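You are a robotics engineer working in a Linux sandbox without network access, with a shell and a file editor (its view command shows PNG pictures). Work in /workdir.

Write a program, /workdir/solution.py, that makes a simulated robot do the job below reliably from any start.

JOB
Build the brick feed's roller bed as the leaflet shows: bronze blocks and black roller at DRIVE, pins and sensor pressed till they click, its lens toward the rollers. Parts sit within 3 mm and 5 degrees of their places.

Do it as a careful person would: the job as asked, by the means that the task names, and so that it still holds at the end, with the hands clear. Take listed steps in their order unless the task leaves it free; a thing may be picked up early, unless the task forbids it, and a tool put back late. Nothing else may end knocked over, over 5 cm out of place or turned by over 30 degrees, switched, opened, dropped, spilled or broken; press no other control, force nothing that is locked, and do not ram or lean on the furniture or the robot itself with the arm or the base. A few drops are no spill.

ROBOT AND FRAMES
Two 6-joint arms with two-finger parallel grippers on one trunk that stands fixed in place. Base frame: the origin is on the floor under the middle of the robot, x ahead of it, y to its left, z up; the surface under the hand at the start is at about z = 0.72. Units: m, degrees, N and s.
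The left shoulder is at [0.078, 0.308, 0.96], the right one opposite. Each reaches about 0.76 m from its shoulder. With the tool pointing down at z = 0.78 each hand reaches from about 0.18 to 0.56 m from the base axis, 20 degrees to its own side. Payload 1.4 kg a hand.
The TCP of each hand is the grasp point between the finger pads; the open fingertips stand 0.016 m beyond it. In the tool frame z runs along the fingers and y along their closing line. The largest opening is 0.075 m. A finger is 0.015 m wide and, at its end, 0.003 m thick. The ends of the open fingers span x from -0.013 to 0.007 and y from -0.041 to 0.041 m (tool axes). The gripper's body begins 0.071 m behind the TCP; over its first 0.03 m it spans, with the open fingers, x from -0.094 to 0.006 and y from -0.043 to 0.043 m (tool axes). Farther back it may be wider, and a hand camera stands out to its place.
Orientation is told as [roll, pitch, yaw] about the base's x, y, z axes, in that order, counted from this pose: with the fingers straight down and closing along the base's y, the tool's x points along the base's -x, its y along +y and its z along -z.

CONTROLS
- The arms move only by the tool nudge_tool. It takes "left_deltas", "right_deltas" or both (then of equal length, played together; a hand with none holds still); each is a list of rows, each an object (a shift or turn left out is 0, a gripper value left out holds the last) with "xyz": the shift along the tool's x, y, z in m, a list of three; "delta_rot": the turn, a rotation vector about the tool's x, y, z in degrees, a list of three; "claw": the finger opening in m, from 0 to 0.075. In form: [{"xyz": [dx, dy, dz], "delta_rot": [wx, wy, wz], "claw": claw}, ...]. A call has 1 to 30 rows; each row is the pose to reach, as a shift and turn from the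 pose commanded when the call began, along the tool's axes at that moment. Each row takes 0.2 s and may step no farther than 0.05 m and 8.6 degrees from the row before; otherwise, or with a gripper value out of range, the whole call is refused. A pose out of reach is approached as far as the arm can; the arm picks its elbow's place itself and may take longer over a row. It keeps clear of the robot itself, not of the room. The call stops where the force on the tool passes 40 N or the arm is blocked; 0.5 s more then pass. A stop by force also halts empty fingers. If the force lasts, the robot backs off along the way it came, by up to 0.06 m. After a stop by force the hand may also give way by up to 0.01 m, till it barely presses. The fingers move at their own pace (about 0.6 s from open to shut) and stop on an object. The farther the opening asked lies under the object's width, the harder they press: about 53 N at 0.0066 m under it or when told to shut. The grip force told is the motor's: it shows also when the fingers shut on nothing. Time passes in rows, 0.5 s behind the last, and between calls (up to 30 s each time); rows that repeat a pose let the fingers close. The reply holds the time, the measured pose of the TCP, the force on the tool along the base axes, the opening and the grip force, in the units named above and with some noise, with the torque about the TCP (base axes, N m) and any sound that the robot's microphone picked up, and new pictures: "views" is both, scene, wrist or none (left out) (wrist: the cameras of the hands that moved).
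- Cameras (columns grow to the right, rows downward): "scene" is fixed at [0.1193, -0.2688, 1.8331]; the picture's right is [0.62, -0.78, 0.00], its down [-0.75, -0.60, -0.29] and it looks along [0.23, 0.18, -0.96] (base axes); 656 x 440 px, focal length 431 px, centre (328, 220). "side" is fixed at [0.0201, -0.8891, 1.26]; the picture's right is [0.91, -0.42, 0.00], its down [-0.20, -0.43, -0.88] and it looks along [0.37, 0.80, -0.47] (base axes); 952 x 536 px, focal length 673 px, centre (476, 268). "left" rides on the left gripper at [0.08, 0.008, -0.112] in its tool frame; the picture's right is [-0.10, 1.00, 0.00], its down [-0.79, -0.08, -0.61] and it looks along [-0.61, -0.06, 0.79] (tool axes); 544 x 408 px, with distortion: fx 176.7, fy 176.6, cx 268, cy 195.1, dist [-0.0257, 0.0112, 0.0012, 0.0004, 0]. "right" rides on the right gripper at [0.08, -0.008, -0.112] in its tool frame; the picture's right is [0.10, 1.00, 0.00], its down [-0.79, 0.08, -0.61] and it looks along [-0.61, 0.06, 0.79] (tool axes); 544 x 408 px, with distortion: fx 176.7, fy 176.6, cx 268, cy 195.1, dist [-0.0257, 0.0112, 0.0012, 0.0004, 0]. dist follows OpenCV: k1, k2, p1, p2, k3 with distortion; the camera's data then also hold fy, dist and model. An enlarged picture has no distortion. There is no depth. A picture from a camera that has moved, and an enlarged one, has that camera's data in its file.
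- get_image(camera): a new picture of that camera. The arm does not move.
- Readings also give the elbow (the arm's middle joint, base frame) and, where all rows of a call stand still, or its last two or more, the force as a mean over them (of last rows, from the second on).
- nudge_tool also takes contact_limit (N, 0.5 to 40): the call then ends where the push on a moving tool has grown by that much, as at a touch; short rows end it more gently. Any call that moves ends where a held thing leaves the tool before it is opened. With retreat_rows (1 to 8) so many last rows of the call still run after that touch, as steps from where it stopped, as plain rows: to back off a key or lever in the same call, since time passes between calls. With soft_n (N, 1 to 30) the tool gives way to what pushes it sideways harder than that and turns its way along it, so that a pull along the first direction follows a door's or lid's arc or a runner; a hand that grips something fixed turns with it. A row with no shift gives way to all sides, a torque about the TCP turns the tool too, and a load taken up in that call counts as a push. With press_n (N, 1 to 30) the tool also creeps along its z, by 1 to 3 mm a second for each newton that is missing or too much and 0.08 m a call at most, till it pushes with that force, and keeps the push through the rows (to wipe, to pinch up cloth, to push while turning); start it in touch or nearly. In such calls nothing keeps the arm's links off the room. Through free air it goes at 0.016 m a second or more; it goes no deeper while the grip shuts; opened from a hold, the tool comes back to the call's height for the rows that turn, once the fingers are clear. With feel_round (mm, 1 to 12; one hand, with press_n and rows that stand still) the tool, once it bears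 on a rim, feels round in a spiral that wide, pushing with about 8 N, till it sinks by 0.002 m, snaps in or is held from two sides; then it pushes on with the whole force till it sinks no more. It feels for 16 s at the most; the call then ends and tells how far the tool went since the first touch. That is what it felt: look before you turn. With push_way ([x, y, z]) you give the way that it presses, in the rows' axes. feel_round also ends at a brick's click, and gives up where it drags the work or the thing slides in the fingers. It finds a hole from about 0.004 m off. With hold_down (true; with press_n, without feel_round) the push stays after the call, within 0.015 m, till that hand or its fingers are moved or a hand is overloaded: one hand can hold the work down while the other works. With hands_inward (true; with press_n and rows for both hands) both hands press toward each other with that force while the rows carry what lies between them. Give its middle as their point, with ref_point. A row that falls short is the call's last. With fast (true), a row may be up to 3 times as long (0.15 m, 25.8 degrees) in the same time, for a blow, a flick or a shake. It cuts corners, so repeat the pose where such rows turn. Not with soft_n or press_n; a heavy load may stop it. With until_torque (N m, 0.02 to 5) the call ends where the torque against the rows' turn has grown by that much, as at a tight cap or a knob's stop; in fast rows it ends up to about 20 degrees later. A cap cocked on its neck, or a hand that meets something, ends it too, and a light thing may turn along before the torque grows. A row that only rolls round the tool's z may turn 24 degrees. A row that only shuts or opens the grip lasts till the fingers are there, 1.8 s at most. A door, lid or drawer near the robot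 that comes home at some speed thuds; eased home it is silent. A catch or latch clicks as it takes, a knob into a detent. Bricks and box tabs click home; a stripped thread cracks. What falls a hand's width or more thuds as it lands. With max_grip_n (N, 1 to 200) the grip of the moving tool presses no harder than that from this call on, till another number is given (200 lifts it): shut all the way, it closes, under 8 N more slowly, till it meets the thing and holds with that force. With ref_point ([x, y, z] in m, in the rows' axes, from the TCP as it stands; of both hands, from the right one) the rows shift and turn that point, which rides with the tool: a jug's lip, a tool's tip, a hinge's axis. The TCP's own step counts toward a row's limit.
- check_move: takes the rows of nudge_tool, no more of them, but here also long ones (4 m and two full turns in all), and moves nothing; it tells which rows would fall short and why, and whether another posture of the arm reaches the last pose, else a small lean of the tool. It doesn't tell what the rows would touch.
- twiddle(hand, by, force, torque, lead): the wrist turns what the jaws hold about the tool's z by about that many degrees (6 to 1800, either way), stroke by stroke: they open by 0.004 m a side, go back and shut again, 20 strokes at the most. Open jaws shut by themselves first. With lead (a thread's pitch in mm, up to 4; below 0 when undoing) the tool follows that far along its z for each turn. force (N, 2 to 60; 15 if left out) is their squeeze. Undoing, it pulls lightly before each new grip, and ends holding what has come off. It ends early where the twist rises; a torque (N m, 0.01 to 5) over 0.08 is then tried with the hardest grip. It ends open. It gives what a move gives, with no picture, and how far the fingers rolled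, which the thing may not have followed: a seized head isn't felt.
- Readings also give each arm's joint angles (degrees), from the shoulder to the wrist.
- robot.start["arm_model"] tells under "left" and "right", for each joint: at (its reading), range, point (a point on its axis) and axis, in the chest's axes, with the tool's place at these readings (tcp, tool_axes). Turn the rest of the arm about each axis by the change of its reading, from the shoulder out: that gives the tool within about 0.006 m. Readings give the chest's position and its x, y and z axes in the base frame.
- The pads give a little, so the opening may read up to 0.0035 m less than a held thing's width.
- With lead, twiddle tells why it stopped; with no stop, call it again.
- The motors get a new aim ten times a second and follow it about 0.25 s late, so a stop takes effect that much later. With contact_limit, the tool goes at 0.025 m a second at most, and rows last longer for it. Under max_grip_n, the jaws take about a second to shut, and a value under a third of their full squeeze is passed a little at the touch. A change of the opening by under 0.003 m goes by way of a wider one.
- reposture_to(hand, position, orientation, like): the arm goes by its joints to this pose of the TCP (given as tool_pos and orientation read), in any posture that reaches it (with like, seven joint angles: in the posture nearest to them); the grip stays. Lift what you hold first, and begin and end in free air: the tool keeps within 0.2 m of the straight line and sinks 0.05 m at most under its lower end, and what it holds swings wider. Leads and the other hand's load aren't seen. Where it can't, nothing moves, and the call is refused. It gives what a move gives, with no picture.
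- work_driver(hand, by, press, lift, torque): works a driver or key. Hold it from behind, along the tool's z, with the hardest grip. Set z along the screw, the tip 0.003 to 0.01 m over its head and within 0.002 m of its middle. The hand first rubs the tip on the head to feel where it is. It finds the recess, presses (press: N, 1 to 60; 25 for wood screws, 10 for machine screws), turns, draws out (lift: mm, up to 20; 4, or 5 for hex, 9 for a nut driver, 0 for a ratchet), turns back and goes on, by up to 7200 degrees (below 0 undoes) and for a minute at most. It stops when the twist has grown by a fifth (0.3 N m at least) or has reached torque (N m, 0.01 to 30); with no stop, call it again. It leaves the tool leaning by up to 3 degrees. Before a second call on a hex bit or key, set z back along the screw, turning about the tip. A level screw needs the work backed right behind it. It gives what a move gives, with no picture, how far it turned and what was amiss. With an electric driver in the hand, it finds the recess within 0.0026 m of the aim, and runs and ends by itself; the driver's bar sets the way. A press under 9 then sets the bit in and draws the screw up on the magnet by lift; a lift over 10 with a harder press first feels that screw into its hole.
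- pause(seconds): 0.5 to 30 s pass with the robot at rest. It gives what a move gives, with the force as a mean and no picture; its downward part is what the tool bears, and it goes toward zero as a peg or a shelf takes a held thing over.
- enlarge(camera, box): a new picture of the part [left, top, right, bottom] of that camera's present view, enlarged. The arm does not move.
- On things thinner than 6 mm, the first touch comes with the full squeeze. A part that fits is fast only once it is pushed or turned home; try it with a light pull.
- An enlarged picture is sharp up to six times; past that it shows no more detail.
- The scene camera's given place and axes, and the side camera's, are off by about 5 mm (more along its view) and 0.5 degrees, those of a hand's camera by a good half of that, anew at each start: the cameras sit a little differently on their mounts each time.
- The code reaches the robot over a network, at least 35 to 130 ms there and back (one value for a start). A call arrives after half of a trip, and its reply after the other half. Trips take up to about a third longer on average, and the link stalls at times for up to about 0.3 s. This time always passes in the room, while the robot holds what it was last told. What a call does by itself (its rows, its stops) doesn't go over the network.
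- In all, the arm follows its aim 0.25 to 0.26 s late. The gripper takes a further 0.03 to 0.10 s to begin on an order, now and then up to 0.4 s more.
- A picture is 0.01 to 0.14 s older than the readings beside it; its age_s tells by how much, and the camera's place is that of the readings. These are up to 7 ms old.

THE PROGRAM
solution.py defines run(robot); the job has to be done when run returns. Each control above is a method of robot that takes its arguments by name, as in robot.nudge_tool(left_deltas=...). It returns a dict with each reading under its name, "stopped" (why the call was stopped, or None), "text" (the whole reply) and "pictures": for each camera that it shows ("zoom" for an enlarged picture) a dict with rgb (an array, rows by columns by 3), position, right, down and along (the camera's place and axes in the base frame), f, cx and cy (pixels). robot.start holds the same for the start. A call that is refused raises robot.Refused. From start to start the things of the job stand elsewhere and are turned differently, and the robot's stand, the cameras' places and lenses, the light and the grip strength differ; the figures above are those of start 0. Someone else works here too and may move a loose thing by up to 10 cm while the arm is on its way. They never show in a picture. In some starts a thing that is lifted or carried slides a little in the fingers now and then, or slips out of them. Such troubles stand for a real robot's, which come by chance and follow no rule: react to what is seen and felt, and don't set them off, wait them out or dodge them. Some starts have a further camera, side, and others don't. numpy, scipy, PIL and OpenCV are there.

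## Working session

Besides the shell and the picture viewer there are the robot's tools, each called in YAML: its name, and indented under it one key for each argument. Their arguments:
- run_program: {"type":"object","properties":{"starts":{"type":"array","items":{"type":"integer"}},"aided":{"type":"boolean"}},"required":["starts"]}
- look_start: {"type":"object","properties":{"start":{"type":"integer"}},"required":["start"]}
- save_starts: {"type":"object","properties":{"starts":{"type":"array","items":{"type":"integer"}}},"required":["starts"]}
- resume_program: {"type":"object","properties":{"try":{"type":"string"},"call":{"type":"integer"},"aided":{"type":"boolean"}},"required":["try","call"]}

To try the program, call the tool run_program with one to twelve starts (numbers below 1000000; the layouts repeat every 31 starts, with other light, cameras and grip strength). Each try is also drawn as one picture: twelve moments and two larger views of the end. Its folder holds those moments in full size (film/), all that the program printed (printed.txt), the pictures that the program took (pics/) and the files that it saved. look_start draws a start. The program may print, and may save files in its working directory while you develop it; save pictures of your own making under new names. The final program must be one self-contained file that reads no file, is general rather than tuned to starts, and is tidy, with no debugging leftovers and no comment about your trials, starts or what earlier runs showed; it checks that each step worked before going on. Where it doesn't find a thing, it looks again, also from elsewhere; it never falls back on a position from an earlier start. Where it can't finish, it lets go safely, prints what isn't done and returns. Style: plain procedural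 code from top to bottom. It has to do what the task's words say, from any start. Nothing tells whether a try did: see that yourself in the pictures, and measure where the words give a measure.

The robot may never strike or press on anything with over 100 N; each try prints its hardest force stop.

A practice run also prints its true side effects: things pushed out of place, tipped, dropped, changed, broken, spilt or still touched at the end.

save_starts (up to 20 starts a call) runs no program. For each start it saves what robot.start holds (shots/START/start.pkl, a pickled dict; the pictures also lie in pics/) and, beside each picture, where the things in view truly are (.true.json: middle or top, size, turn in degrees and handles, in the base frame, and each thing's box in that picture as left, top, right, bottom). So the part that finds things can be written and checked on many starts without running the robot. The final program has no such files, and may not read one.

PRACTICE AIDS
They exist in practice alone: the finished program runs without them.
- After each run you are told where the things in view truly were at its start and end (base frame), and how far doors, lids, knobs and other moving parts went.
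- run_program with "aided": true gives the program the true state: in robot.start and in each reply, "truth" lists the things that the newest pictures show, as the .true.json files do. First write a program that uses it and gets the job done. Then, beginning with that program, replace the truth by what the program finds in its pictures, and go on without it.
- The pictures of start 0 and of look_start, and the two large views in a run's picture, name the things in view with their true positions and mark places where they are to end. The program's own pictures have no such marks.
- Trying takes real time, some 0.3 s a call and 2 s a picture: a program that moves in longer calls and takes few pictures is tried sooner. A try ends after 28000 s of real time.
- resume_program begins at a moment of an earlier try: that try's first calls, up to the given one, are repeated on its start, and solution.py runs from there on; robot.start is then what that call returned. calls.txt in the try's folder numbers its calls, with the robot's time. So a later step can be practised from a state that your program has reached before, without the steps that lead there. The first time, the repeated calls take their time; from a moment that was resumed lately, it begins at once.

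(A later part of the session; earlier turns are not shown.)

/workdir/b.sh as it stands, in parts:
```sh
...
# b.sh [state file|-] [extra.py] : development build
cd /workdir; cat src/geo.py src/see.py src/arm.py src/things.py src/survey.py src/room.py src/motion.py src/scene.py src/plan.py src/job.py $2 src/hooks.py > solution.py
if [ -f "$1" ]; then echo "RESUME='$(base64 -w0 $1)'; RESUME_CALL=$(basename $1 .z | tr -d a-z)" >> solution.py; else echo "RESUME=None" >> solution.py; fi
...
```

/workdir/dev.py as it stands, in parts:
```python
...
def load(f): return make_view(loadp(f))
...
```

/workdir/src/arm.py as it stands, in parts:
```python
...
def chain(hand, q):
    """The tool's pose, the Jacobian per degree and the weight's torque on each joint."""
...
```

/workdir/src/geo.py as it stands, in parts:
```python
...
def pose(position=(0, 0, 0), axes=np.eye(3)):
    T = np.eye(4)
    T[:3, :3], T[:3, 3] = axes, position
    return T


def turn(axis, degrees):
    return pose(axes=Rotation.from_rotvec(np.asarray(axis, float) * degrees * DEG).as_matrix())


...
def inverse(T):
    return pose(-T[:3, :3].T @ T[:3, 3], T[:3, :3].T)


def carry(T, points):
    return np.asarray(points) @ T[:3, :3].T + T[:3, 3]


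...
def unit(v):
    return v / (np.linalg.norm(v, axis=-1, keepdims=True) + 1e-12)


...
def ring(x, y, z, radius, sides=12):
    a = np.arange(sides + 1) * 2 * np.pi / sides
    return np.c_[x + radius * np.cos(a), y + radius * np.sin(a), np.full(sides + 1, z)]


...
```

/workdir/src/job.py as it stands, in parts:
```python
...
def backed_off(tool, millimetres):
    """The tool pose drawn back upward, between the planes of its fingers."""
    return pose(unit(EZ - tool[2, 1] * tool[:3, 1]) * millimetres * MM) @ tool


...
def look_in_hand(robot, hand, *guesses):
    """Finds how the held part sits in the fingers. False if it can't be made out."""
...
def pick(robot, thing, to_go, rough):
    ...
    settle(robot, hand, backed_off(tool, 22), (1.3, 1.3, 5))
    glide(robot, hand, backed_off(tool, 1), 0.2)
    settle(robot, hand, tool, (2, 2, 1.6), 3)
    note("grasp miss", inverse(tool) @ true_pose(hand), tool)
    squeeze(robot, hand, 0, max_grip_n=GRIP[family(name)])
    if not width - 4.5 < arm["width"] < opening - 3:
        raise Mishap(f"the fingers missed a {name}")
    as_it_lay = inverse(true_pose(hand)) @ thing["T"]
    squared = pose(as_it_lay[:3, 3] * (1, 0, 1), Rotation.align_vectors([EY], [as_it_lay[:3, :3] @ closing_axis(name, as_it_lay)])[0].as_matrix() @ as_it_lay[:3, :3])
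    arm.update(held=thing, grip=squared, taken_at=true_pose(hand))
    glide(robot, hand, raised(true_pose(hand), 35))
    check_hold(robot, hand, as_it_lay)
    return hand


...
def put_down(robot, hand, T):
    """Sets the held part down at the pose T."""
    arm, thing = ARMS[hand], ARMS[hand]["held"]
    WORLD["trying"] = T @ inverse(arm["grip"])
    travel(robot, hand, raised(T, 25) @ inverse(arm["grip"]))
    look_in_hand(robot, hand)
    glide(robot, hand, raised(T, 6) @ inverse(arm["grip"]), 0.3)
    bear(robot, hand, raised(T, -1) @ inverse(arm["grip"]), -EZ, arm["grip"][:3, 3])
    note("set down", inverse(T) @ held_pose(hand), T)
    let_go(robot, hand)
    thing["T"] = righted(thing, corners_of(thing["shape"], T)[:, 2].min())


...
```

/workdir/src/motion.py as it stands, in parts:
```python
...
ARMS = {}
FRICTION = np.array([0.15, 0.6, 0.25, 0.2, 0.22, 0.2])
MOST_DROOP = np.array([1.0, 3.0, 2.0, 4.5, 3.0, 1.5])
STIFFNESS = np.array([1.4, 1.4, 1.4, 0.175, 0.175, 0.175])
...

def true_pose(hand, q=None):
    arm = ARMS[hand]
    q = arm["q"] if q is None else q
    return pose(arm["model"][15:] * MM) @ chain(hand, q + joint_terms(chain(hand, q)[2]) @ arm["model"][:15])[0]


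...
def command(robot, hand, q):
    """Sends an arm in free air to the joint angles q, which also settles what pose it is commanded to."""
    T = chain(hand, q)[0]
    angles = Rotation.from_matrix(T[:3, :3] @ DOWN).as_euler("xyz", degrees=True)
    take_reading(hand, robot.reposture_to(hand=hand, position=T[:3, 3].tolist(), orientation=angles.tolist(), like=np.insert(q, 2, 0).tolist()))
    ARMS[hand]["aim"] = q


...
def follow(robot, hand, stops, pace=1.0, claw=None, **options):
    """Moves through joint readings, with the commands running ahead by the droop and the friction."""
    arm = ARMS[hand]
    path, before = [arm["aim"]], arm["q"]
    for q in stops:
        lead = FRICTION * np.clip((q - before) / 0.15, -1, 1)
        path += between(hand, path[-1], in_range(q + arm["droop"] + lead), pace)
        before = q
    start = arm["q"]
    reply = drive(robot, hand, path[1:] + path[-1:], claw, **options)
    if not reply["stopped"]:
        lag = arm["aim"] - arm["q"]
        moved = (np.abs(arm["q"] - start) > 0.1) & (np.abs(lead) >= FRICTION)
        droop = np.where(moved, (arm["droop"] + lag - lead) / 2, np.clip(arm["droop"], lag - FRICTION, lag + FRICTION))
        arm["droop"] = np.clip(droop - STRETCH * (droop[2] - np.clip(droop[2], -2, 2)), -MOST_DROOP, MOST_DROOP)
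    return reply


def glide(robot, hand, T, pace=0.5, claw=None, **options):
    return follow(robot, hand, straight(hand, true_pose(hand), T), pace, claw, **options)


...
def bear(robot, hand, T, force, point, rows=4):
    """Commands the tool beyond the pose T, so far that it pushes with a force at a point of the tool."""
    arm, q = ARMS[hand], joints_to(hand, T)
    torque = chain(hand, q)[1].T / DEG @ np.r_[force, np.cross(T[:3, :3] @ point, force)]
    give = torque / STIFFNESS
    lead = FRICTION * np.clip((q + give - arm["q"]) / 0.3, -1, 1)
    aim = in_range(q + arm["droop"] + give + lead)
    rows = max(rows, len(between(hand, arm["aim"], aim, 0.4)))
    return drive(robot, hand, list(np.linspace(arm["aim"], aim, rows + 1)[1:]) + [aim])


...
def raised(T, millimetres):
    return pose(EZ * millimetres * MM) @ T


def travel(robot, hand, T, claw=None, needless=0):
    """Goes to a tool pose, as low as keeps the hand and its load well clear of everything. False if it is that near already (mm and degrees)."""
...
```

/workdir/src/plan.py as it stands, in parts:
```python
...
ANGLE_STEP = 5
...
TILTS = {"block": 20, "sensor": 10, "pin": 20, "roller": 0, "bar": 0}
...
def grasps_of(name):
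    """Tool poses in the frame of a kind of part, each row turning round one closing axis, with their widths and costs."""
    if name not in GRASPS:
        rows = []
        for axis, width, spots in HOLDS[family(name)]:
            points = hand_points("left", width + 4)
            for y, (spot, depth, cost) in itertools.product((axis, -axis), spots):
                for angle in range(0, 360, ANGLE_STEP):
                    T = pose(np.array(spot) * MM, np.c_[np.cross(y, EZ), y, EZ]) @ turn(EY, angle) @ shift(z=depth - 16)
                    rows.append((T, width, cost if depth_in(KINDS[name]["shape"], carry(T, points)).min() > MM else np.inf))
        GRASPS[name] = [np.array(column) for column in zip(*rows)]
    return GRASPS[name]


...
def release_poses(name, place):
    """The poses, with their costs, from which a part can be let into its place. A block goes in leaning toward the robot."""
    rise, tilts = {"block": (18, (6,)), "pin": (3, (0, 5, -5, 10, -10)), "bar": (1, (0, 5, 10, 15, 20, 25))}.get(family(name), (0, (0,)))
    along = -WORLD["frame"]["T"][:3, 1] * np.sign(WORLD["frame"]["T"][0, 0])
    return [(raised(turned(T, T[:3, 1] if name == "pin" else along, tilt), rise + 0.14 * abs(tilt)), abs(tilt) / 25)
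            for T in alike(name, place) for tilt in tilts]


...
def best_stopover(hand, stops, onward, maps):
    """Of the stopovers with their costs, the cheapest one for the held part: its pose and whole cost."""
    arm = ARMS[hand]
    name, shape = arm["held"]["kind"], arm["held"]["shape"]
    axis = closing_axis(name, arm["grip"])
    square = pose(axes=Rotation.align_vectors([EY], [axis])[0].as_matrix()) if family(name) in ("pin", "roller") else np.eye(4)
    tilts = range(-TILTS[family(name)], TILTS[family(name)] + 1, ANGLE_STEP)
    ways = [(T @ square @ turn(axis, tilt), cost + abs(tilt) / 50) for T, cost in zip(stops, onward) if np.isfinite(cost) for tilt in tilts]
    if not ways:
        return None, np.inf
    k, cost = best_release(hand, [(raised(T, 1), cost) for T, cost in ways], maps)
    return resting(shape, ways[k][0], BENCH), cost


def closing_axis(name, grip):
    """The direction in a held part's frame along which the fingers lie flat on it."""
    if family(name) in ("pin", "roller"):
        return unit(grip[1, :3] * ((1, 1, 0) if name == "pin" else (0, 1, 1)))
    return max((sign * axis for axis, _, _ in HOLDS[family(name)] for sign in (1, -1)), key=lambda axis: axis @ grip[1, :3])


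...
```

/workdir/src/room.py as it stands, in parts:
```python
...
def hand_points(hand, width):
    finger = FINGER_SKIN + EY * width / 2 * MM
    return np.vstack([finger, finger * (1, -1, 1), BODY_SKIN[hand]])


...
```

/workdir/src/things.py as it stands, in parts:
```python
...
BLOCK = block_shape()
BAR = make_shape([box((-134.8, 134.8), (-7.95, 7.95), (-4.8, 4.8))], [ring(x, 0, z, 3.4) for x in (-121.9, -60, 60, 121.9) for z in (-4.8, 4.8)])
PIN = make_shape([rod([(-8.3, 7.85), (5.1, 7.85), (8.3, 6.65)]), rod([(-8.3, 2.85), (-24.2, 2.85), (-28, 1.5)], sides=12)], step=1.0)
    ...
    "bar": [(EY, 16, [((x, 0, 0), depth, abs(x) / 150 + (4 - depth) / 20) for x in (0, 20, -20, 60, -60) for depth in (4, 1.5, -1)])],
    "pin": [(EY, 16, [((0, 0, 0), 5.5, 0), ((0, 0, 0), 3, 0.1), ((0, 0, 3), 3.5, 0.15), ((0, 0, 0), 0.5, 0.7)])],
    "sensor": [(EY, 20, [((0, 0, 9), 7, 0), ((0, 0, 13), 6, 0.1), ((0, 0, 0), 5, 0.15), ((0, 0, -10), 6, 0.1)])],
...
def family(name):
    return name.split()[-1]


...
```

View /workdir/pics/a.png

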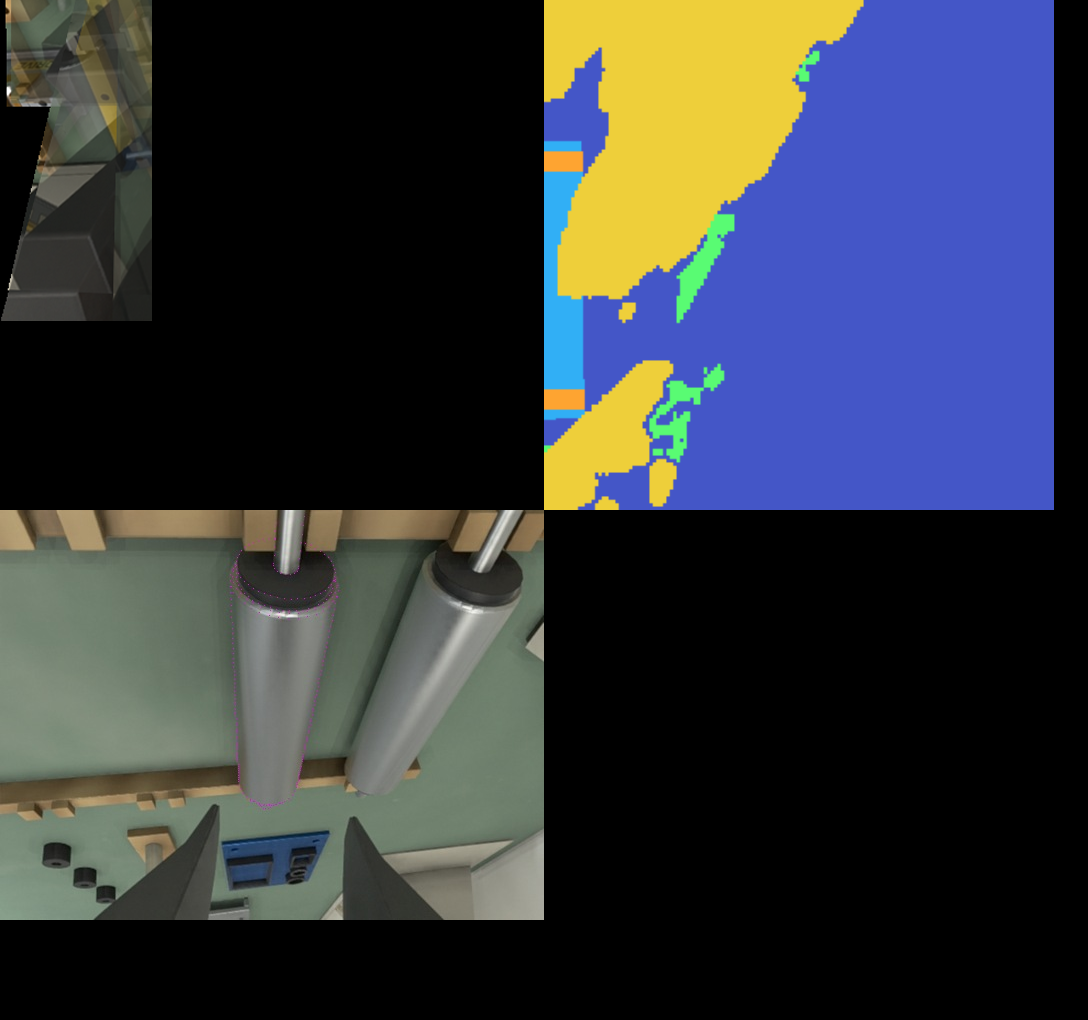

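```bash
cd /workdir; seg(){ awk -v a=$2 -v b=$3 '$1>=a && $1<=b' runs/015_start$1/log.txt | grep -v "  see\|checkpoint\|grasp miss\|max_grip\|in hand" | cut -c1-${4:-110}; }; seg 16 677 692;  seg 16 802 897; echo; seg 9 610 641; seg 1 1097 1125
```

```text
681 TAKE right 1.95 lean 23.90 cant -10.59 open 25.90 q [ 41.3  37.8 125.6  16.7 113.9 -67.4]
690 direct inf roundabout inf
690 MISHAP a pin does not go in
692   > nudge_tool r {'contact_limit': 30} F [ 0.9 -0.1 -1.1] w 15.00 g 37.00  
805 TAKE right 5.55 lean 30.69 cant 10.13 open 22.00 q [ -5.3  27.9 138.1  -8.4  69.6 -19.8]
813 direct inf roundabout 1.33
817 set down [-1.8 -1.3  1.4 -0.3  0.3 -0.2]
820 plan pin 0 0.29 [ 298.7 -121.1  727.8]
822 TAKE right 0.32 lean 28.92 cant -0.96 open 32.40 q [ 44.1  64.8  73.2  70.8  98.1 -15.7]
829 PUT right 0.16 [ -70.  -122.    77.5    0.     0.    10. ] q [-11.5  24.9 151.9 -55.5  71.1 -12.3]
836 hover [0. 0. 0.] [-0.6 -0.3 23.8] F [-0.1  0.2  1.2] turn [ 0.1  0.2 -0.3]
837 push 16.50 [0. 0. 0.] -> [ 1.6 -0.8 18.5] F [ 0.6 -0.6  2.2]
838 push 18.00 [-0.6  0.3 -0.3] -> [-1.8  1.9 15.8] F [ 0.8  0.  -0.4]
839 push 13.00 [-0.4  0.2 -1. ] -> [-1.9  0.7 10.9] F [0.7 0.4 0.7]
840 press 3 [0.  0.2 3.1] F [-2.2 -0.3  7.2]
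841 press 7 [-0.6  0.9  0.4] F [-1.3  0.8  8.5]
842   > nudge_tool r {} F [1.9 0.2 8.5] w 14.70 g 33.80  heard: snap | stops so far: 1
842 press 11 [-1.8  0.  -5.5] F [1.9 0.2 8.5]
848 seat [ 0.7  0.5  0.6 -0.4  0.6 -4.7]
848 gap 0.95 True
848 gap 0.95 True
848 BUILT pin
848 plan sensor 0 inf [ 345.1 -341.   740. ]
848 plan sensor 1 1.12 [ 345.1 -341.   740. ]
850 TAKE right 1.13 lean 9.67 cant -0.32 open 36.40 q [ -4.2  27.2 127.2  18.3  86.  -26.6]
857 direct inf roundabout 1.11
862 set down [-1.8 -1.  -1.6 -0.1  0.1  0. ]
865 plan sensor 0 0.11 [ 298.3 -181.4  740.6]
868 TAKE right 0.13 lean 34.95 cant -0.16 open 36.40 q [ 14.2  25.6 133.6  22.1  54.8 -92. ]
876 PUT right 0.05 [102.   0.  71.   0.   0. 180.] q [10.2 53.8 69.8 23.5 96.2  7.8]
887 hover [0. 0. 0.] [ 1.1  0.4 16.6] F [-3.1  0.2 -0.5] turn [ 0.1 -0.1  0.1]
888 push 6.60 [0. 0. 0.] -> [-0.3 -0.2  5.8] F [-0.9 -0.3  1. ]
889 push 3.50 [ 0.  0. -1.] -> [-0.5  0.4  0.9] F [-0.5  0.   1.6]
890 press 3 [-0.2 -0.4 -2.4] F [1.3 0.4 2.3]
891   > nudge_tool r {} F [-0.3 -0.6  6.4] w 19.20 g 38.00  heard: snap | stops so far: 1
891 press 7 [-0.6 -0.  -4.6] F [-0.3 -0.6  6.4]
897 seat [ 4.4  0.2 -3.  -0.1 -2.1  1. ]
897 gap 2.54 True
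897 gap 2.54 True
897 BUILT sensor

613 TAKE left 0.57 lean 49.72 cant -0.41 open 29.90 q [ 50.6  46.  108.7 -26.3  96.    8. ]
620 PUT left 0.17 [102.   0.  71.   0.   0. 180.] q [ 34.9  60.9  63.3   7.4 116.4  25.6]
632 hover [0. 0. 0.] [ 0.9 -1.1 15.8] F [-0.1 -0.3  0.4] turn [-0.1 -0.3 -0.1]
633 push 6.60 [0. 0. 0.] -> [-0.6 -0.3  6.9] F [0.2 0.8 0.5]
634 push 3.50 [ 0.  0. -1.] -> [-1.5  0.4  0.5] F [-1.2  1.4 -0.6]
635   > nudge_tool l {} F [ 3.5 -2.7  1.4] w 19.20 g 36.20  heard: snap
635 press 3 [-0.3 -1.  -3. ] F [ 3.5 -2.7  1.4]
641 seat [0.7 0.4 0.1 0.7 1.1 0.5]
641 gap 0.65 True
641 gap 0.65 True
641 BUILT sensor
1101 TAKE left 1.01 lean 45.51 cant 0.30 open 42.40 q [ 51.9  59.2  71.5  44.6  43.3 -86.6]
1107 PUT left 0.24 [102.   0.  71.   0.   0. 180.] q [ 34.   64.9  53.9  17.1 113.1  21.7]
1114 hover [0. 0. 0.] [-0.2  0.3 12.6] F [ 1.2 -0.6 -1. ] turn [ 0.2  0.2 -0.1]
1115 push 6.60 [0. 0. 0.] -> [ 2.1 -0.6 10.5] F [ 0.4 -0.7  0.3]
1116 push 8.10 [-0.7  0.2 -0.3] -> [-0.3 -1.1  8.8] F [-1.2  1.3  0.3]
1117 push 3.50 [-0.4  0.1 -1. ] -> [-0.5 -0.8  6.7] F [0.  0.1 1.1]
1118 push 3.50 [ 0.  0. -3.] -> [-2.4 -0.6 -0.1] F [-0.5  0.7  2. ]
1119   > nudge_tool l {} F [ 1.1 -0.8  3. ] w 19.40 g 32.80  heard: snap | stops so far: 4, the hardest at 43 
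1119 press 3 [-0.  -1.3 -1.2] F [ 1.1 -0.8  3. ]
1125 seat [ 1.  -0.  -0.2 -0.1 -0.2 -0.1]
1125 gap 0.51 True
1125 gap 0.51 True
1125 BUILT sensor
```

```bash
cd /workdir; cp -r src old/src15; python - <<'E'
import re
def sub(f,a,b,n=1):
    s=open('src/'+f).read(); assert s.count(a)>=1,(f,a); open('src/'+f,'w').write(s.replace(a,b) if n==0 else s.replace(a,b,n))
# A friction
sub('motion.py','FRICTION = np.array([0.15, 0.6, 0.25, 0.2, 0.22, 0.2])\n','')
sub('motion.py','def true_pose(','''def friction(hand, q):
    """How many degrees each joint trails its command. The shoulder's friction grows with its load."""
    return np.array([0.18, 0.25 + 0.058 * chain(hand, q)[2][1], 0.3, 0.23, 0.38, 0.27])


def true_pose(''')
sub('motion.py','''        lead = FRICTION * np.clip((q - before) / 0.15, -1, 1)
''','''        play = friction(hand, q)
        lead = play * np.clip((q - before) / 0.15, -1, 1)
''')
sub('motion.py','(np.abs(lead) >= FRICTION)','(np.abs(lead) >= play)')
sub('motion.py','lag - FRICTION, lag + FRICTION','lag - play, lag + play')
sub('motion.py','lead = FRICTION * np.clip((q + give','lead = friction(hand, q) * np.clip((q + give')
# D bar
sub('things.py','(-7.95, 7.95), (-4.8, 4.8))], [ring(x, 0, z, 3.4) for x in (-121.9, -60, 60, 121.9) for z in (-4.8, 4.8)]','(-8.05, 8.05), (-4.9, 4.9))], [ring(x, 0, z, 3.4) for x in (-121.9, -60, 60, 121.9) for z in (-4.9, 4.9)]')
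# E pin holds
sub('things.py','''((0, 0, 0), 0.5, 0.7)])],''','''((0, 0, 0), 0.5, 0.7)]),
            (EY, 6, [((0, 0, -18), 4, 0.8)]), (EZ, 36, [((0, 0, -10), 5, 0.8), ((0, 0, -10), 3, 1.0)])],''')
sub('plan.py','''            points = hand_points("left", width + 4)
''','''            points, z = hand_points("left", width + 4), EX if axis is EZ else EZ
''')
sub('plan.py','np.c_[np.cross(y, EZ), y, EZ]','np.c_[np.cross(y, z), y, z]')
sub('plan.py','''    square = pose(axes=Rotation.align_vectors([EY], [axis])[0].as_matrix()) if family(name) in ("pin", "roller") else np.eye(4)
    tilts = range(-TILTS[family(name)], TILTS[family(name)] + 1, ANGLE_STEP)
    ways = [(T @ square @ turn(axis, tilt), cost + abs(tilt) / 50) for T, cost in zip(stops, onward) if np.isfinite(cost) for tilt in tilts]
''','''    endwise = name == "pin" and axis[2] != 0
    square = pose(axes=Rotation.align_vectors([EY], [axis])[0].as_matrix()) if family(name) in ("pin", "roller") and not endwise else np.eye(4)
    tilts = range(0, 360, 15) if endwise else range(-TILTS[family(name)], TILTS[family(name)] + 1, ANGLE_STEP)
    ways = [(T @ square @ turn(axis, tilt), cost + abs(tilt) / 50 * (not endwise)) for T, cost in zip(stops, onward) if np.isfinite(cost) for tilt in tilts]
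''')
sub('plan.py','[(raised(T, 1), cost) for T, cost in ways]','[(raised(T, 4), cost) for T, cost in ways]')
sub('plan.py','''    if family(name) in ("pin", "roller"):
        return unit(grip''','''    if family(name) == "roller" or name == "pin" and abs(grip[1, 2]) < 0.7:
        return unit(grip''')
sub('job.py','''    squared = pose(as_it_lay[:3, 3] * (1, 0, 1), Rotation.align_vectors([EY], [as_it_lay[:3, :3] @ closing_axis(name, as_it_lay)])[0].as_matrix() @ as_it_lay[:3, :3])
''','''    middle, axes = thing["shape"]["middle"], as_it_lay[:3, :3]
    axes = Rotation.align_vectors([EY], [axes @ closing_axis(name, as_it_lay)])[0].as_matrix() @ axes
    squared = pose(carry(as_it_lay, middle) * (1, 0, 1) - axes @ middle, axes)
''')
# F put_down along the fingers
sub('job.py','''    travel(robot, hand, raised(T, 25) @ inverse(arm["grip"]))
    look_in_hand(robot, hand)
    glide(robot, hand, raised(T, 6) @ inverse(arm["grip"]), 0.3)
''','''    travel(robot, hand, backed_off(WORLD["trying"], 40))
    look_in_hand(robot, hand)
    glide(robot, hand, backed_off(T @ inverse(arm["grip"]), 7), 0.3)
''')
# B roller tilt
sub('plan.py','''A block goes in leaning toward the robot."""
    rise, tilts = {"block": (18, (6,)), "pin"''','''Blocks and rollers go in leaning toward the robot."""
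    rise, tilts = {"block": (18, (6,)), "roller": (3, (5,)), "pin"''')
E
grep -n "along = " src/plan.py
```

```text
77:    along = -WORLD["frame"]["T"][:3, 1] * np.sign(WORLD["frame"]["T"][0, 0])
```

```bash
cd /workdir && ls && wc -l src/* && cat b.sh
```

```text
__pycache__
b.sh
dev.py
dims2.py
err1.py
err2.py
f1.py
f2.py
f3.py
f4.py
f5.py
fit2.py
fitdims.py
frameP.pkl
j1.py
j2.py
j3.py
j4.py
j5.py
j6.py
kin.py
lib0.py
mk.py
mont.py
old
pics
q1.py
q2.py
q3.py
q4.py
q5.py
q6.py
q7.py
q8.py
r1.py
rs.py
runs
s1.py
shots
solution.py
src
start0
t.py
t2.py
t3.py
tt.sh
x.py
x0.py
x1.py
x2.py
x3.py
x4.py
   56 src/arm.py
  133 src/geo.py
   62 src/hooks.py
  381 src/job.py
  245 src/motion.py
  204 src/plan.py
   70 src/room.py
  126 src/scene.py
  202 src/see.py
  229 src/survey.py
  102 src/things.py
 1810 total
#!/bin/sh
# b.sh [state file|-] [extra.py] : development build
cd /workdir; cat src/geo.py src/see.py src/arm.py src/things.py src/survey.py src/room.py src/motion.py src/scene.py src/plan.py src/job.py $2 src/hooks.py > solution.py
if [ -f "$1" ]; then echo "RESUME='$(base64 -w0 $1)'; RESUME_CALL=$(basename $1 .z | tr -d a-z)" >> solution.py; else echo "RESUME=None" >> solution.py; fi
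python -m py_compile solution.py
```

```bash
cd /workdir && cat src/job.py
```

```text
# ------------------------------------------------------------------ taking a part

# For each family: how wide a close view of it is (mm), how much of its outline must show in one, and how hard it is gripped (N).
VIEW_SIZE = {"block": 70, "pin": 75, "sensor": 85, "roller": 230, "bar": 230}
LEAST_SHARE = {"block": 0.62, "pin": 0.58, "sensor": 0.5, "roller": 0.62, "bar": 0.62}
GRIP = {"block": 40, "pin": 40, "sensor": 40, "roller": 50, "bar": 50}


def backed_off(tool, millimetres):
    """The tool pose drawn back upward, between the planes of its fingers."""
    return pose(unit(EZ - tool[2, 1] * tool[:3, 1]) * millimetres * MM) @ tool


def held_pose(hand):
    return true_pose(hand) @ ARMS[hand]["grip"]


def look_at(robot, hand, thing, mm, least):
    """Looks at a loose part that is known to about so many millimetres. False if it isn't there like that."""
    T, shape, kind = thing["T"], thing["shape"], family(thing["kind"])
    flat = kind in ("roller", "bar") or abs(corners_of(shape, T)[:, 2].min() - BENCH) < 3 * MM and np.abs(T[2, :3]).max() > 0.995
    tilt, yaw = 1 if flat else 3 * mm, min(2.5 * mm, 60 * mm * MM / shape["radius"])
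    view = close_view(robot, hand, carry(T, shape["middle"]), VIEW_SIZE[kind] + 15 * mm)
    spread = spread_in(spread_of((mm, mm, 0.7 if flat else mm), (tilt, tilt, yaw)), pose(T[:3, 3]), T)
    return sight(hand, view, thing, spread, LEAST_SHARE[kind] + least, 2 if flat else 5)


def look_in_hand(robot, hand, *guesses):
    """Finds how the held part sits in the fingers. False if it can't be made out."""
    arm, tool = ARMS[hand], true_pose(hand)
    thing, guesses, fits = arm["held"], [arm["grip"], *guesses], []
    view = close_view(robot, hand, carry(held_pose(hand), thing["shape"]["middle"]), VIEW_SIZE[family(thing["kind"])])
    swung = [shift(z=10) @ turn(EY, swing) @ shift(z=-10) @ arm["grip"] for swing in (20, -20, 45, -45)]
    least = LEAST_SHARE[family(thing["kind"])]
    for play, grip in [(1, grip) for grip in guesses] + [(3, grip) for grip in guesses + swung]:
        spread = spread_in(spread_of((1.5 * play, 0.5 * play, 1.5 * play), (1.5 * play, 3 * play, 1.5 * play)), shift(z=10), grip)
        fits.append(locate(view, thing["shape"], tool @ grip, spread, in_the_way(hand, thing), 3 * play))
        if fits[-1][2] > least + 0.11:
            break
    seen, _, share = max(fits, key=lambda fit: fit[2])
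    if share > least:
        note("in hand", inverse(held_pose(hand)) @ seen, seen)
        arm["grip"], thing["T"] = inverse(tool) @ seen, seen
    return share > least


def check_hold(robot, hand, *guesses):
    if not look_in_hand(robot, hand, *guesses):
        raise Mishap(f"a {ARMS[hand]['held']['kind']} is not in the fingers as it should be")


def look_again(robot, hand, thing):
    """Searches round a part that is not as it was believed to be."""
    WORLD["things"] = without(WORLD["things"], thing)
    if not search_near(robot, hand, thing["kind"], thing["T"][:3, 3], 150 + 1.5 * VIEW_SIZE[family(thing["kind"])]):
        WORLD["mirages"].append(thing)
        raise Mishap(f"a {thing['kind']} is not where it was")


def pick(robot, thing, to_go, rough):
    """Takes a part in the way that is cheapest to finish from. Gives the hand that holds it, or None if it needs a new plan."""
    name, (planned, hand, tool, width, opening) = thing["kind"], best_grasp(thing, to_go, rough)
    arm = ARMS[hand]
    bring_up(robot, hand)
    WORLD["trying"] = tool
    travel(robot, hand, backed_off(tool, 55), opening)
    if not look_at(robot, hand, thing, 2.5, 0.06):
        WORLD["shunned"].append(tool)
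        return look_again(robot, hand, thing)
    cost, hand, tool, width, opening = best_grasp(thing, to_go, rough, [hand], tool)
    log("TAKE", hand, cost, "lean", np.arccos(-tool[2, 2]) / DEG, "cant", np.arcsin(tool[2, 1]) / DEG, "open", opening, "q", joints_to(hand, tool))
    if cost > planned + 1.5 and (not np.isfinite(cost) or best_grasp(thing, to_go, rough)[0] < cost - 1):
        return None
    grasp = inverse(thing["T"]) @ tool
    travel(robot, hand, backed_off(tool, 55), opening, needless=15)
    glide(robot, hand, backed_off(tool, 28), claw=opening)
    look_at(robot, hand, thing, 1.5, 0)
    tool = WORLD["trying"] = thing["T"] @ grasp
    settle(robot, hand, backed_off(tool, 22), (1.3, 1.3, 5))
    glide(robot, hand, backed_off(tool, 1), 0.2)
    settle(robot, hand, tool, (2, 2, 1.6), 3)
    note("grasp miss", inverse(tool) @ true_pose(hand), tool)
    squeeze(robot, hand, 0, max_grip_n=GRIP[family(name)])
    if not width - 4.5 < arm["width"] < opening - 3:
        raise Mishap(f"the fingers missed a {name}")
    as_it_lay = inverse(true_pose(hand)) @ thing["T"]
    middle, axes = thing["shape"]["middle"], as_it_lay[:3, :3]
    axes = Rotation.align_vectors([EY], [axes @ closing_axis(name, as_it_lay)])[0].as_matrix() @ axes
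    squared = pose(carry(as_it_lay, middle) * (1, 0, 1) - axes @ middle, axes)
    arm.update(held=thing, grip=squared, taken_at=true_pose(hand))
    glide(robot, hand, raised(true_pose(hand), 35))
    check_hold(robot, hand, as_it_lay)
    return hand


# ------------------------------------------------------------------ putting a part down

def let_go(robot, hand):
    arm = ARMS[hand]
    ease(robot, hand)
    arm["held"]["T"], arm["held"] = held_pose(hand), None
    squeeze(robot, hand, min(arm["width"] + 9, 75), max_grip_n=200)
    glide(robot, hand, backed_off(true_pose(hand), 35), 0.3)


def put_down(robot, hand, T):
    """Sets the held part down at the pose T."""
    arm, thing = ARMS[hand], ARMS[hand]["held"]
    WORLD["trying"] = T @ inverse(arm["grip"])
    travel(robot, hand, backed_off(WORLD["trying"], 40))
    look_in_hand(robot, hand)
    glide(robot, hand, backed_off(T @ inverse(arm["grip"]), 7), 0.3)
    bear(robot, hand, raised(T, -1) @ inverse(arm["grip"]), -EZ, arm["grip"][:3, 3])
    note("set down", inverse(T) @ held_pose(hand), T)
    let_go(robot, hand)
    thing["T"] = righted(thing, corners_of(thing["shape"], T)[:, 2].min())


def righted(thing, level):
    """The resting pose that a part falls to on a level."""
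    T, kind = thing["T"], family(thing["kind"])
    ups = [unit(T[2, :3] * ((1, 1, 0) if kind == "pin" else (0, 1, 1)))] if kind in ("pin", "roller") else [*np.eye(3), *-np.eye(3)]
    up = max(ups, key=lambda u: u @ T[2, :3])
    return resting(thing["shape"], pose(T[:3, 3], Rotation.align_vectors([EZ], [T[:3, :3] @ up])[0].as_matrix() @ T[:3, :3]), level)


# ------------------------------------------------------------------ putting a part in

# For each family (mm): how far below its middle it goes in first and how far to each side, how high over its seat it is when it
# meets the frame, and under what height it has entered.
ENTRY = {"block": (12.75, 0, 25.7, 21.5), "roller": (0, 70, 25, 8), "bar": (4.8, 60, 7.5, 3.8), "pin": (28, 0, 19.5, 15), "sensor": (20.6, 0, 9.6, 5.5)}
CLICKING = ("pin", "sensor")


def look_at_frame(robot, hand, point):
    """Makes the arm's model right round a point of the frame."""
    return any(sight(hand, close_view(robot, hand, point, size), WORLD["frame"], spread_of(0.05, 0.02), 0.55) for size in (170, 330))


def press_down(robot, hand, tool, point, forces):
    """Presses harder and harder at a point of the tool, until something snaps home or the arm can do no more."""
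    try:
        for force in forces:
            if not WORLD["snapped"]:
                bear(robot, hand, tool, -force * EZ, point)
                log("press", force, (true_pose(hand)[:3, 3] - tool[:3, 3]) / MM, "F", ARMS[hand]["force"])
    except Mishap:
        command(robot, hand, ARMS[hand]["q"])
    bear(robot, hand, tool, -0.5 * EZ, point)


def entry_tool(hand, entry, height, aside, leaning=1.0):
    """The tool pose that holds the part's nose so many millimetres over and beside its seat."""
    axes = entry["upright"][:3, :3] @ Rotation.from_rotvec(entry["lean"] * leaning).as_matrix()
    return pose(entry["seat"] + (height * EZ + aside) * MM - axes @ entry["nose"], axes) @ inverse(ARMS[hand]["grip"])


def entry_miss(hand, entry):
    """How far the held part's nose is from its seat, counting the higher end of a long part (mm)."""
    T = held_pose(hand)
    return (carry(T, entry["nose"]) - entry["seat"]) / MM + entry["span"] * abs(T[2, 0]) * EZ


def push_in(robot, hand, entry, height, aside, force, leaning=1.0):
    """Pushes the held part toward a height over its seat. True if it has entered."""
    bear(robot, hand, entry_tool(hand, entry, height, aside, leaning), force, carry(ARMS[hand]["grip"], entry["nose"]), 6)
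    log("push", height, np.array(force), "->", entry_miss(hand, entry), "F", ARMS[hand]["force"])
    return entry_miss(hand, entry)[2] < entry["deep"]


def peck(robot, hand, entry, aside):
    """Lowers the held part once. A block comes down with its low flange outside the wall and slides up to it. True if it enters."""
    top, deep, side = entry["top"], entry["deep"], entry["side"]
    settle(robot, hand, entry_tool(hand, entry, top + 5, aside + 3 * side), (1.2 if side.any() else 0.8, 0.8, 2.5))
    log("hover", aside, entry_miss(hand, entry), "F", ARMS[hand]["force"], "turn", pose_twist(true_pose(hand) @ inverse(entry_tool(hand, entry, top, aside)))[3:] / DEG)
    entered = push_in(robot, hand, entry, top - 3, aside + 3 * side, 0 * EZ)
    for sideways, down in ((0.7, 1.0), (1.2, 2.0 if side.any() else 3.0)):
        off = (entry_miss(hand, entry) - aside) * (1, 1, 0)
        way = side if side.any() else unit(off) * (np.linalg.norm(off) > 1.2)
        if way.any() and not entered:
            push_in(robot, hand, entry, top - 1.5, aside, -sideways * way - 0.3 * EZ)
        entered = entered or push_in(robot, hand, entry, deep - 2, aside, -0.4 * way - down * EZ)
    return entered


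def try_in(robot, hand, place, release, attempt):
    """Pecks round the place with the held part, turned as in the pose release, and sinks it in. True if it is in."""
    arm, name = ARMS[hand], ARMS[hand]["held"]["kind"]
    kind, upright = family(name), nearest_alike(name, place, release)
    below, span, top, deep = ENTRY[kind]
    nose, lean = -below * MM * EZ * np.sign(upright[2, 2] + 1e-6), pose_twist(inverse(upright) @ release)[3:]
    entry = dict(upright=upright, lean=lean, nose=nose, seat=carry(upright, nose), span=span, top=top, deep=deep + (kind == "bar") * 3.5 * np.linalg.norm(lean),
                 side=unit(release[:3, 2] * (1, 1, 0)) * (kind == "block"))
    WORLD.update(trying=entry_tool(hand, entry, top, 0), snapped=False)
    if travel(robot, hand, entry_tool(hand, entry, top + 25, 0), needless=32):
        look_at_frame(robot, hand, entry["seat"])
    glide(robot, hand, entry_tool(hand, entry, top + 9, 3 * entry["side"]))
    look_at_frame(robot, hand, entry["seat"])
    check_hold(robot, hand)
    glide(robot, hand, entry_tool(hand, entry, top + 6, 3 * entry["side"]))
    way = upright[:3, 0] if kind in ("block", "roller") else unit((entry["seat"] - (true_pose(hand) @ arm["mount"])[:3, 3]) * (1, 1, 0))
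    angles = (0, 180) if kind == "block" else np.array((0, 180, 90, 270)) + 45 * attempt
    if not any(peck(robot, hand, entry, aside) for aside in [0 * EZ] + [(2.3 + 0.8 * attempt) * carry(turn(EZ, a), way) for a in angles]):
        return False
    aside = entry_miss(hand, entry) * (1, 1, 0)
    if kind == "block":
        for leaning, sideways in ((0.3, 0), (-0.3, 0.5), (0.5, -0.5)):
            push_in(robot, hand, entry, 13, aside, sideways * entry["side"] - (1 + 2 * abs(sideways)) * EZ, leaning)
            if entry_miss(hand, entry)[2] < 17.5:
                break
    elif kind in CLICKING:
        press_down(robot, hand, entry_tool(hand, entry, 1, aside, 0.3), carry(arm["grip"], nose), (3, 7, 11, 15))
    else:
        push_in(robot, hand, entry, 0, aside, -EZ)
    if WORLD["snapped"] and kind in CLICKING:
        return True
    look_in_hand(robot, hand)
    log("in at", entry_miss(hand, entry))
    return entry_miss(hand, entry)[2] < entry["deep"] + (1 if kind != "block" else -1)


def work_in(robot, hand, place, maps):
    """Works the held part into its place, in a new way each time it sticks."""
    name = ARMS[hand]["held"]["kind"]
    goals = release_poses(name, place)
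    for attempt in range(3):
        k, cost = best_release(hand, goals, maps)
        if not np.isfinite(cost):
            break
        release = goals[k][0]
        log("PUT", hand, cost, inverse(WORLD["frame"]["T"]) @ release, "q", joints_to(hand, release @ inverse(ARMS[hand]["grip"])))
        if try_in(robot, hand, place, release, attempt):
            return
        goals[k] = (release, goals[k][1] + 0.15)
    raise Mishap(f"a {name} does not go in")


def seat_gap(robot, hand, thing, place):
    """Looks at a part that was let into its place. Gives how far it is from sitting there (mm); depth counts less, as it shows less."""
    name, shape, kind = thing["kind"], thing["shape"], family(thing["kind"])
    place = nearest_alike(name, place, thing["T"])
    look_at_frame(robot, hand, place[:3, 3])
    view, fits = close_view(robot, hand, place[:3, 3] + 5 * MM * EZ, VIEW_SIZE[kind] + 25), []
    for T, mm, degrees in ((raised(place, 1), (0.7, 0.7, 4), 1.5), (thing["T"], (3, 3, 7), min(8, 0.25 / shape["radius"]))):
        fits.append(locate(view, shape, T, spread_in(spread_of(mm, degrees), pose(T[:3, 3]), T), in_the_way(hand, thing), 4))
    thing["T"], _, share = fits[int(fits[1][2] > fits[0][2] + 0.05)]
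    note("seat", inverse(place) @ thing["T"], place)
    if share < LEAST_SHARE[kind]:
        raise Mishap(f"a {name} is not in its place")
    ends = shape["radius"] * np.array([EX, -EX] if kind in ("bar", "roller") else [EZ / 2, -EZ / 2] if kind == "pin" else [EX / 2, -EX / 2, EY / 2, -EY / 2])
    off, ray = (carry(thing["T"], ends) - carry(place, ends)) / MM, unit(place[:3, 3] - view["T"][:3, 3])
    return np.linalg.norm(off - 0.55 * np.outer(off @ ray, ray), axis=1).max()


def press_home(robot, hand, thing, place):
    """Presses a part into its seat with the fingertips."""
    kind, T = family(thing["kind"]), thing["T"]
    opening, top = 14 * (kind == "block"), np.r_[T[:2, 3], corners_of(thing["shape"], T)[:, 2].max()]
    ways = list(itertools.product((90, 270) if kind == "block" else range(0, 360, 15), range(-20, 46, 5)))
    tips = [7 * MM * np.clip(lean / 15, -1, 1) * EX + 16 * MM * EZ for _, lean in ways]
    tools = np.array([pose(top, place[:3, :3]) @ turn(EZ, yaw) @ turn(EY, -lean) @ pose(axes=DOWN) @ pose(-tip) for (yaw, lean), tip in zip(ways, tips)])
    costs = tool_costs(hand, raised(tools, 3), opening, obstacles(thing))[0] + [abs(lean - 10) / 100 for _, lean in ways]
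    if np.isfinite(costs.min()):
        tool, tip = tools[costs.argmin()], tips[costs.argmin()]
        log("HOME", hand, costs.min(), "q", joints_to(hand, tool))
        travel(robot, hand, raised(tool, 25), opening)
        look_at_frame(robot, hand, top)
        settle(robot, hand, raised(tool, 5), (0.8, 0.8, 2.5))
        press_down(robot, hand, raised(tool, -3), tip, (1.5, 6, 11, 16, 21) if kind in CLICKING else (1.5, 4))
        glide(robot, hand, raised(tool, 35), 0.3, claw=45)


def seat(robot, hand, thing, place):
    """Lets go of a part that has entered its place, and makes sure of it. From then on it counts as a piece of the frame."""
    let_go(robot, hand)
    gap = seat_gap(robot, hand, thing, place)
    for _ in range(2):
        log("gap", gap, WORLD["snapped"])
        if gap < 15 and (not WORLD["snapped"] if family(thing["kind"]) in CLICKING else gap > 2.2):
            press_home(robot, hand, thing, place)
            gap = seat_gap(robot, hand, thing, place)
    if gap < 2.6 or gap < 4 and WORLD["snapped"] and family(thing["kind"]) in CLICKING:
        thing["T"], frame = place, WORLD["frame"]
        frame["shape"] = joined(solids([frame, thing]), frame["T"])
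        WORLD.update(things=without(WORLD["things"], thing), built=WORLD["built"] + [thing])
        log("BUILT", thing["kind"])


# ------------------------------------------------------------------ the job

STEPS = ["bronze block", "nylon block", "drive roller", "steel roller", "bar", "pin", "sensor"]


def move_one(robot, name):
    """Brings one part of a kind into its place, or a step nearer to it."""
    if not of_kind(WORLD["things"], name):
        search_bench(robot, name)
    thing, to_go, rough, stops, onward = best_plan(name)
    hand = pick(robot, thing, to_go, rough)
    if hand is None:
        return
    maps, places = obstacles(thing), open_places(name)
    direct, place = min(((best_release(hand, release_poses(name, place), maps)[1] + 0.3 * (place[0, 3] < WORLD["frame"]["T"][0, 3]), place)
                         for place in places), key=lambda pair: pair[0])
    if direct > 1.6:
        if not len(stops):
            _, stops, onward = ways_on(name, places, maps, 2)
        stop, roundabout = best_stopover(hand, stops, onward, maps)
        log("direct", direct, "roundabout", roundabout)
        if roundabout < direct:
            return put_down(robot, hand, stop)
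    work_in(robot, hand, place, maps)
    seat(robot, hand, thing, place)


def free_hand(robot, hand):
    """Gets a hand empty and clear of everything after a mishap."""
    arm = ARMS[hand]
    command(robot, hand, in_range(arm["q"] + arm["droop"]))
    if not arm["held"]:
        squeeze(robot, hand, min(arm["width"] + 6, 75), max_grip_n=200)
    glide(robot, hand, raised(true_pose(hand), 35), 0.3, contact_limit=30)
    command(robot, hand, in_range(arm["q"] + arm["droop"]))
    if arm["width"] < 3:
        arm["held"] = None
    if arm["held"]:
        look_in_hand(robot, hand)
        name, maps = arm["held"]["kind"], obstacles(arm["held"])
        stops = stopovers(name, maps, rests_of(name))
        stop, cost = best_stopover(hand, stops, [T[2, 2] < 0.9 for T in stops], maps)
        back = family(name) in ("roller", "bar") and arm["taken_at"][2, 3] < BENCH + 0.035 or not np.isfinite(cost)
        put_down(robot, hand, arm["taken_at"] @ arm["grip"] if back else stop)


def clear_hands(robot):
    for hand, arm in ARMS.items():
        if arm["held"] or np.abs(arm["q"] - PARKED).max() > 6:
            free_hand(robot, hand)
        park(robot, hand)


def build(robot):
    """Fits the parts in the leaflet's order. After a mishap it frees the hands and surveys the bench anew."""
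    fresh = bool(WORLD["things"])
    for name in dev_steps(STEPS):
        moves, mishaps = 0, 0
        while len(of_kind(WORLD["built"], name)) < KINDS[name]["count"]:
            moves += 1
            if moves > 8 + 6 * KINDS[name]["count"] or mishaps > 4 + KINDS[name]["count"]:
                return
            try:
                WORLD["trying"] = None
                if not fresh:
                    if "ground" in WORLD:
                        clear_hands(robot)
                    survey(robot)
                    fresh = True
                move_one(robot, name)
                checkpoint()
            except (Mishap, robot.Refused) as mishap:
                print("Trying again:", mishap)
                log("MISHAP", mishap)
                WORLD["shunned"] += [WORLD["trying"]] * (WORLD["trying"] is not None)
                fresh, mishaps = False, mishaps + 1


def run(robot):
    if not resume():
        for hand in SIDE:
            wake(robot, hand)
    build(robot)
    for _ in range(3):
        try:
            clear_hands(robot)
            break
        except (Mishap, robot.Refused) as mishap:
            print("Trying again:", mishap)
    left = {name: KINDS[name]["count"] - len(of_kind(WORLD["built"], name)) for name in STEPS}
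    print("Not done: " + ", ".join(f"{count} x {name}" for name, count in left.items() if count) if any(left.values()) else "The roller bed is built.")
```

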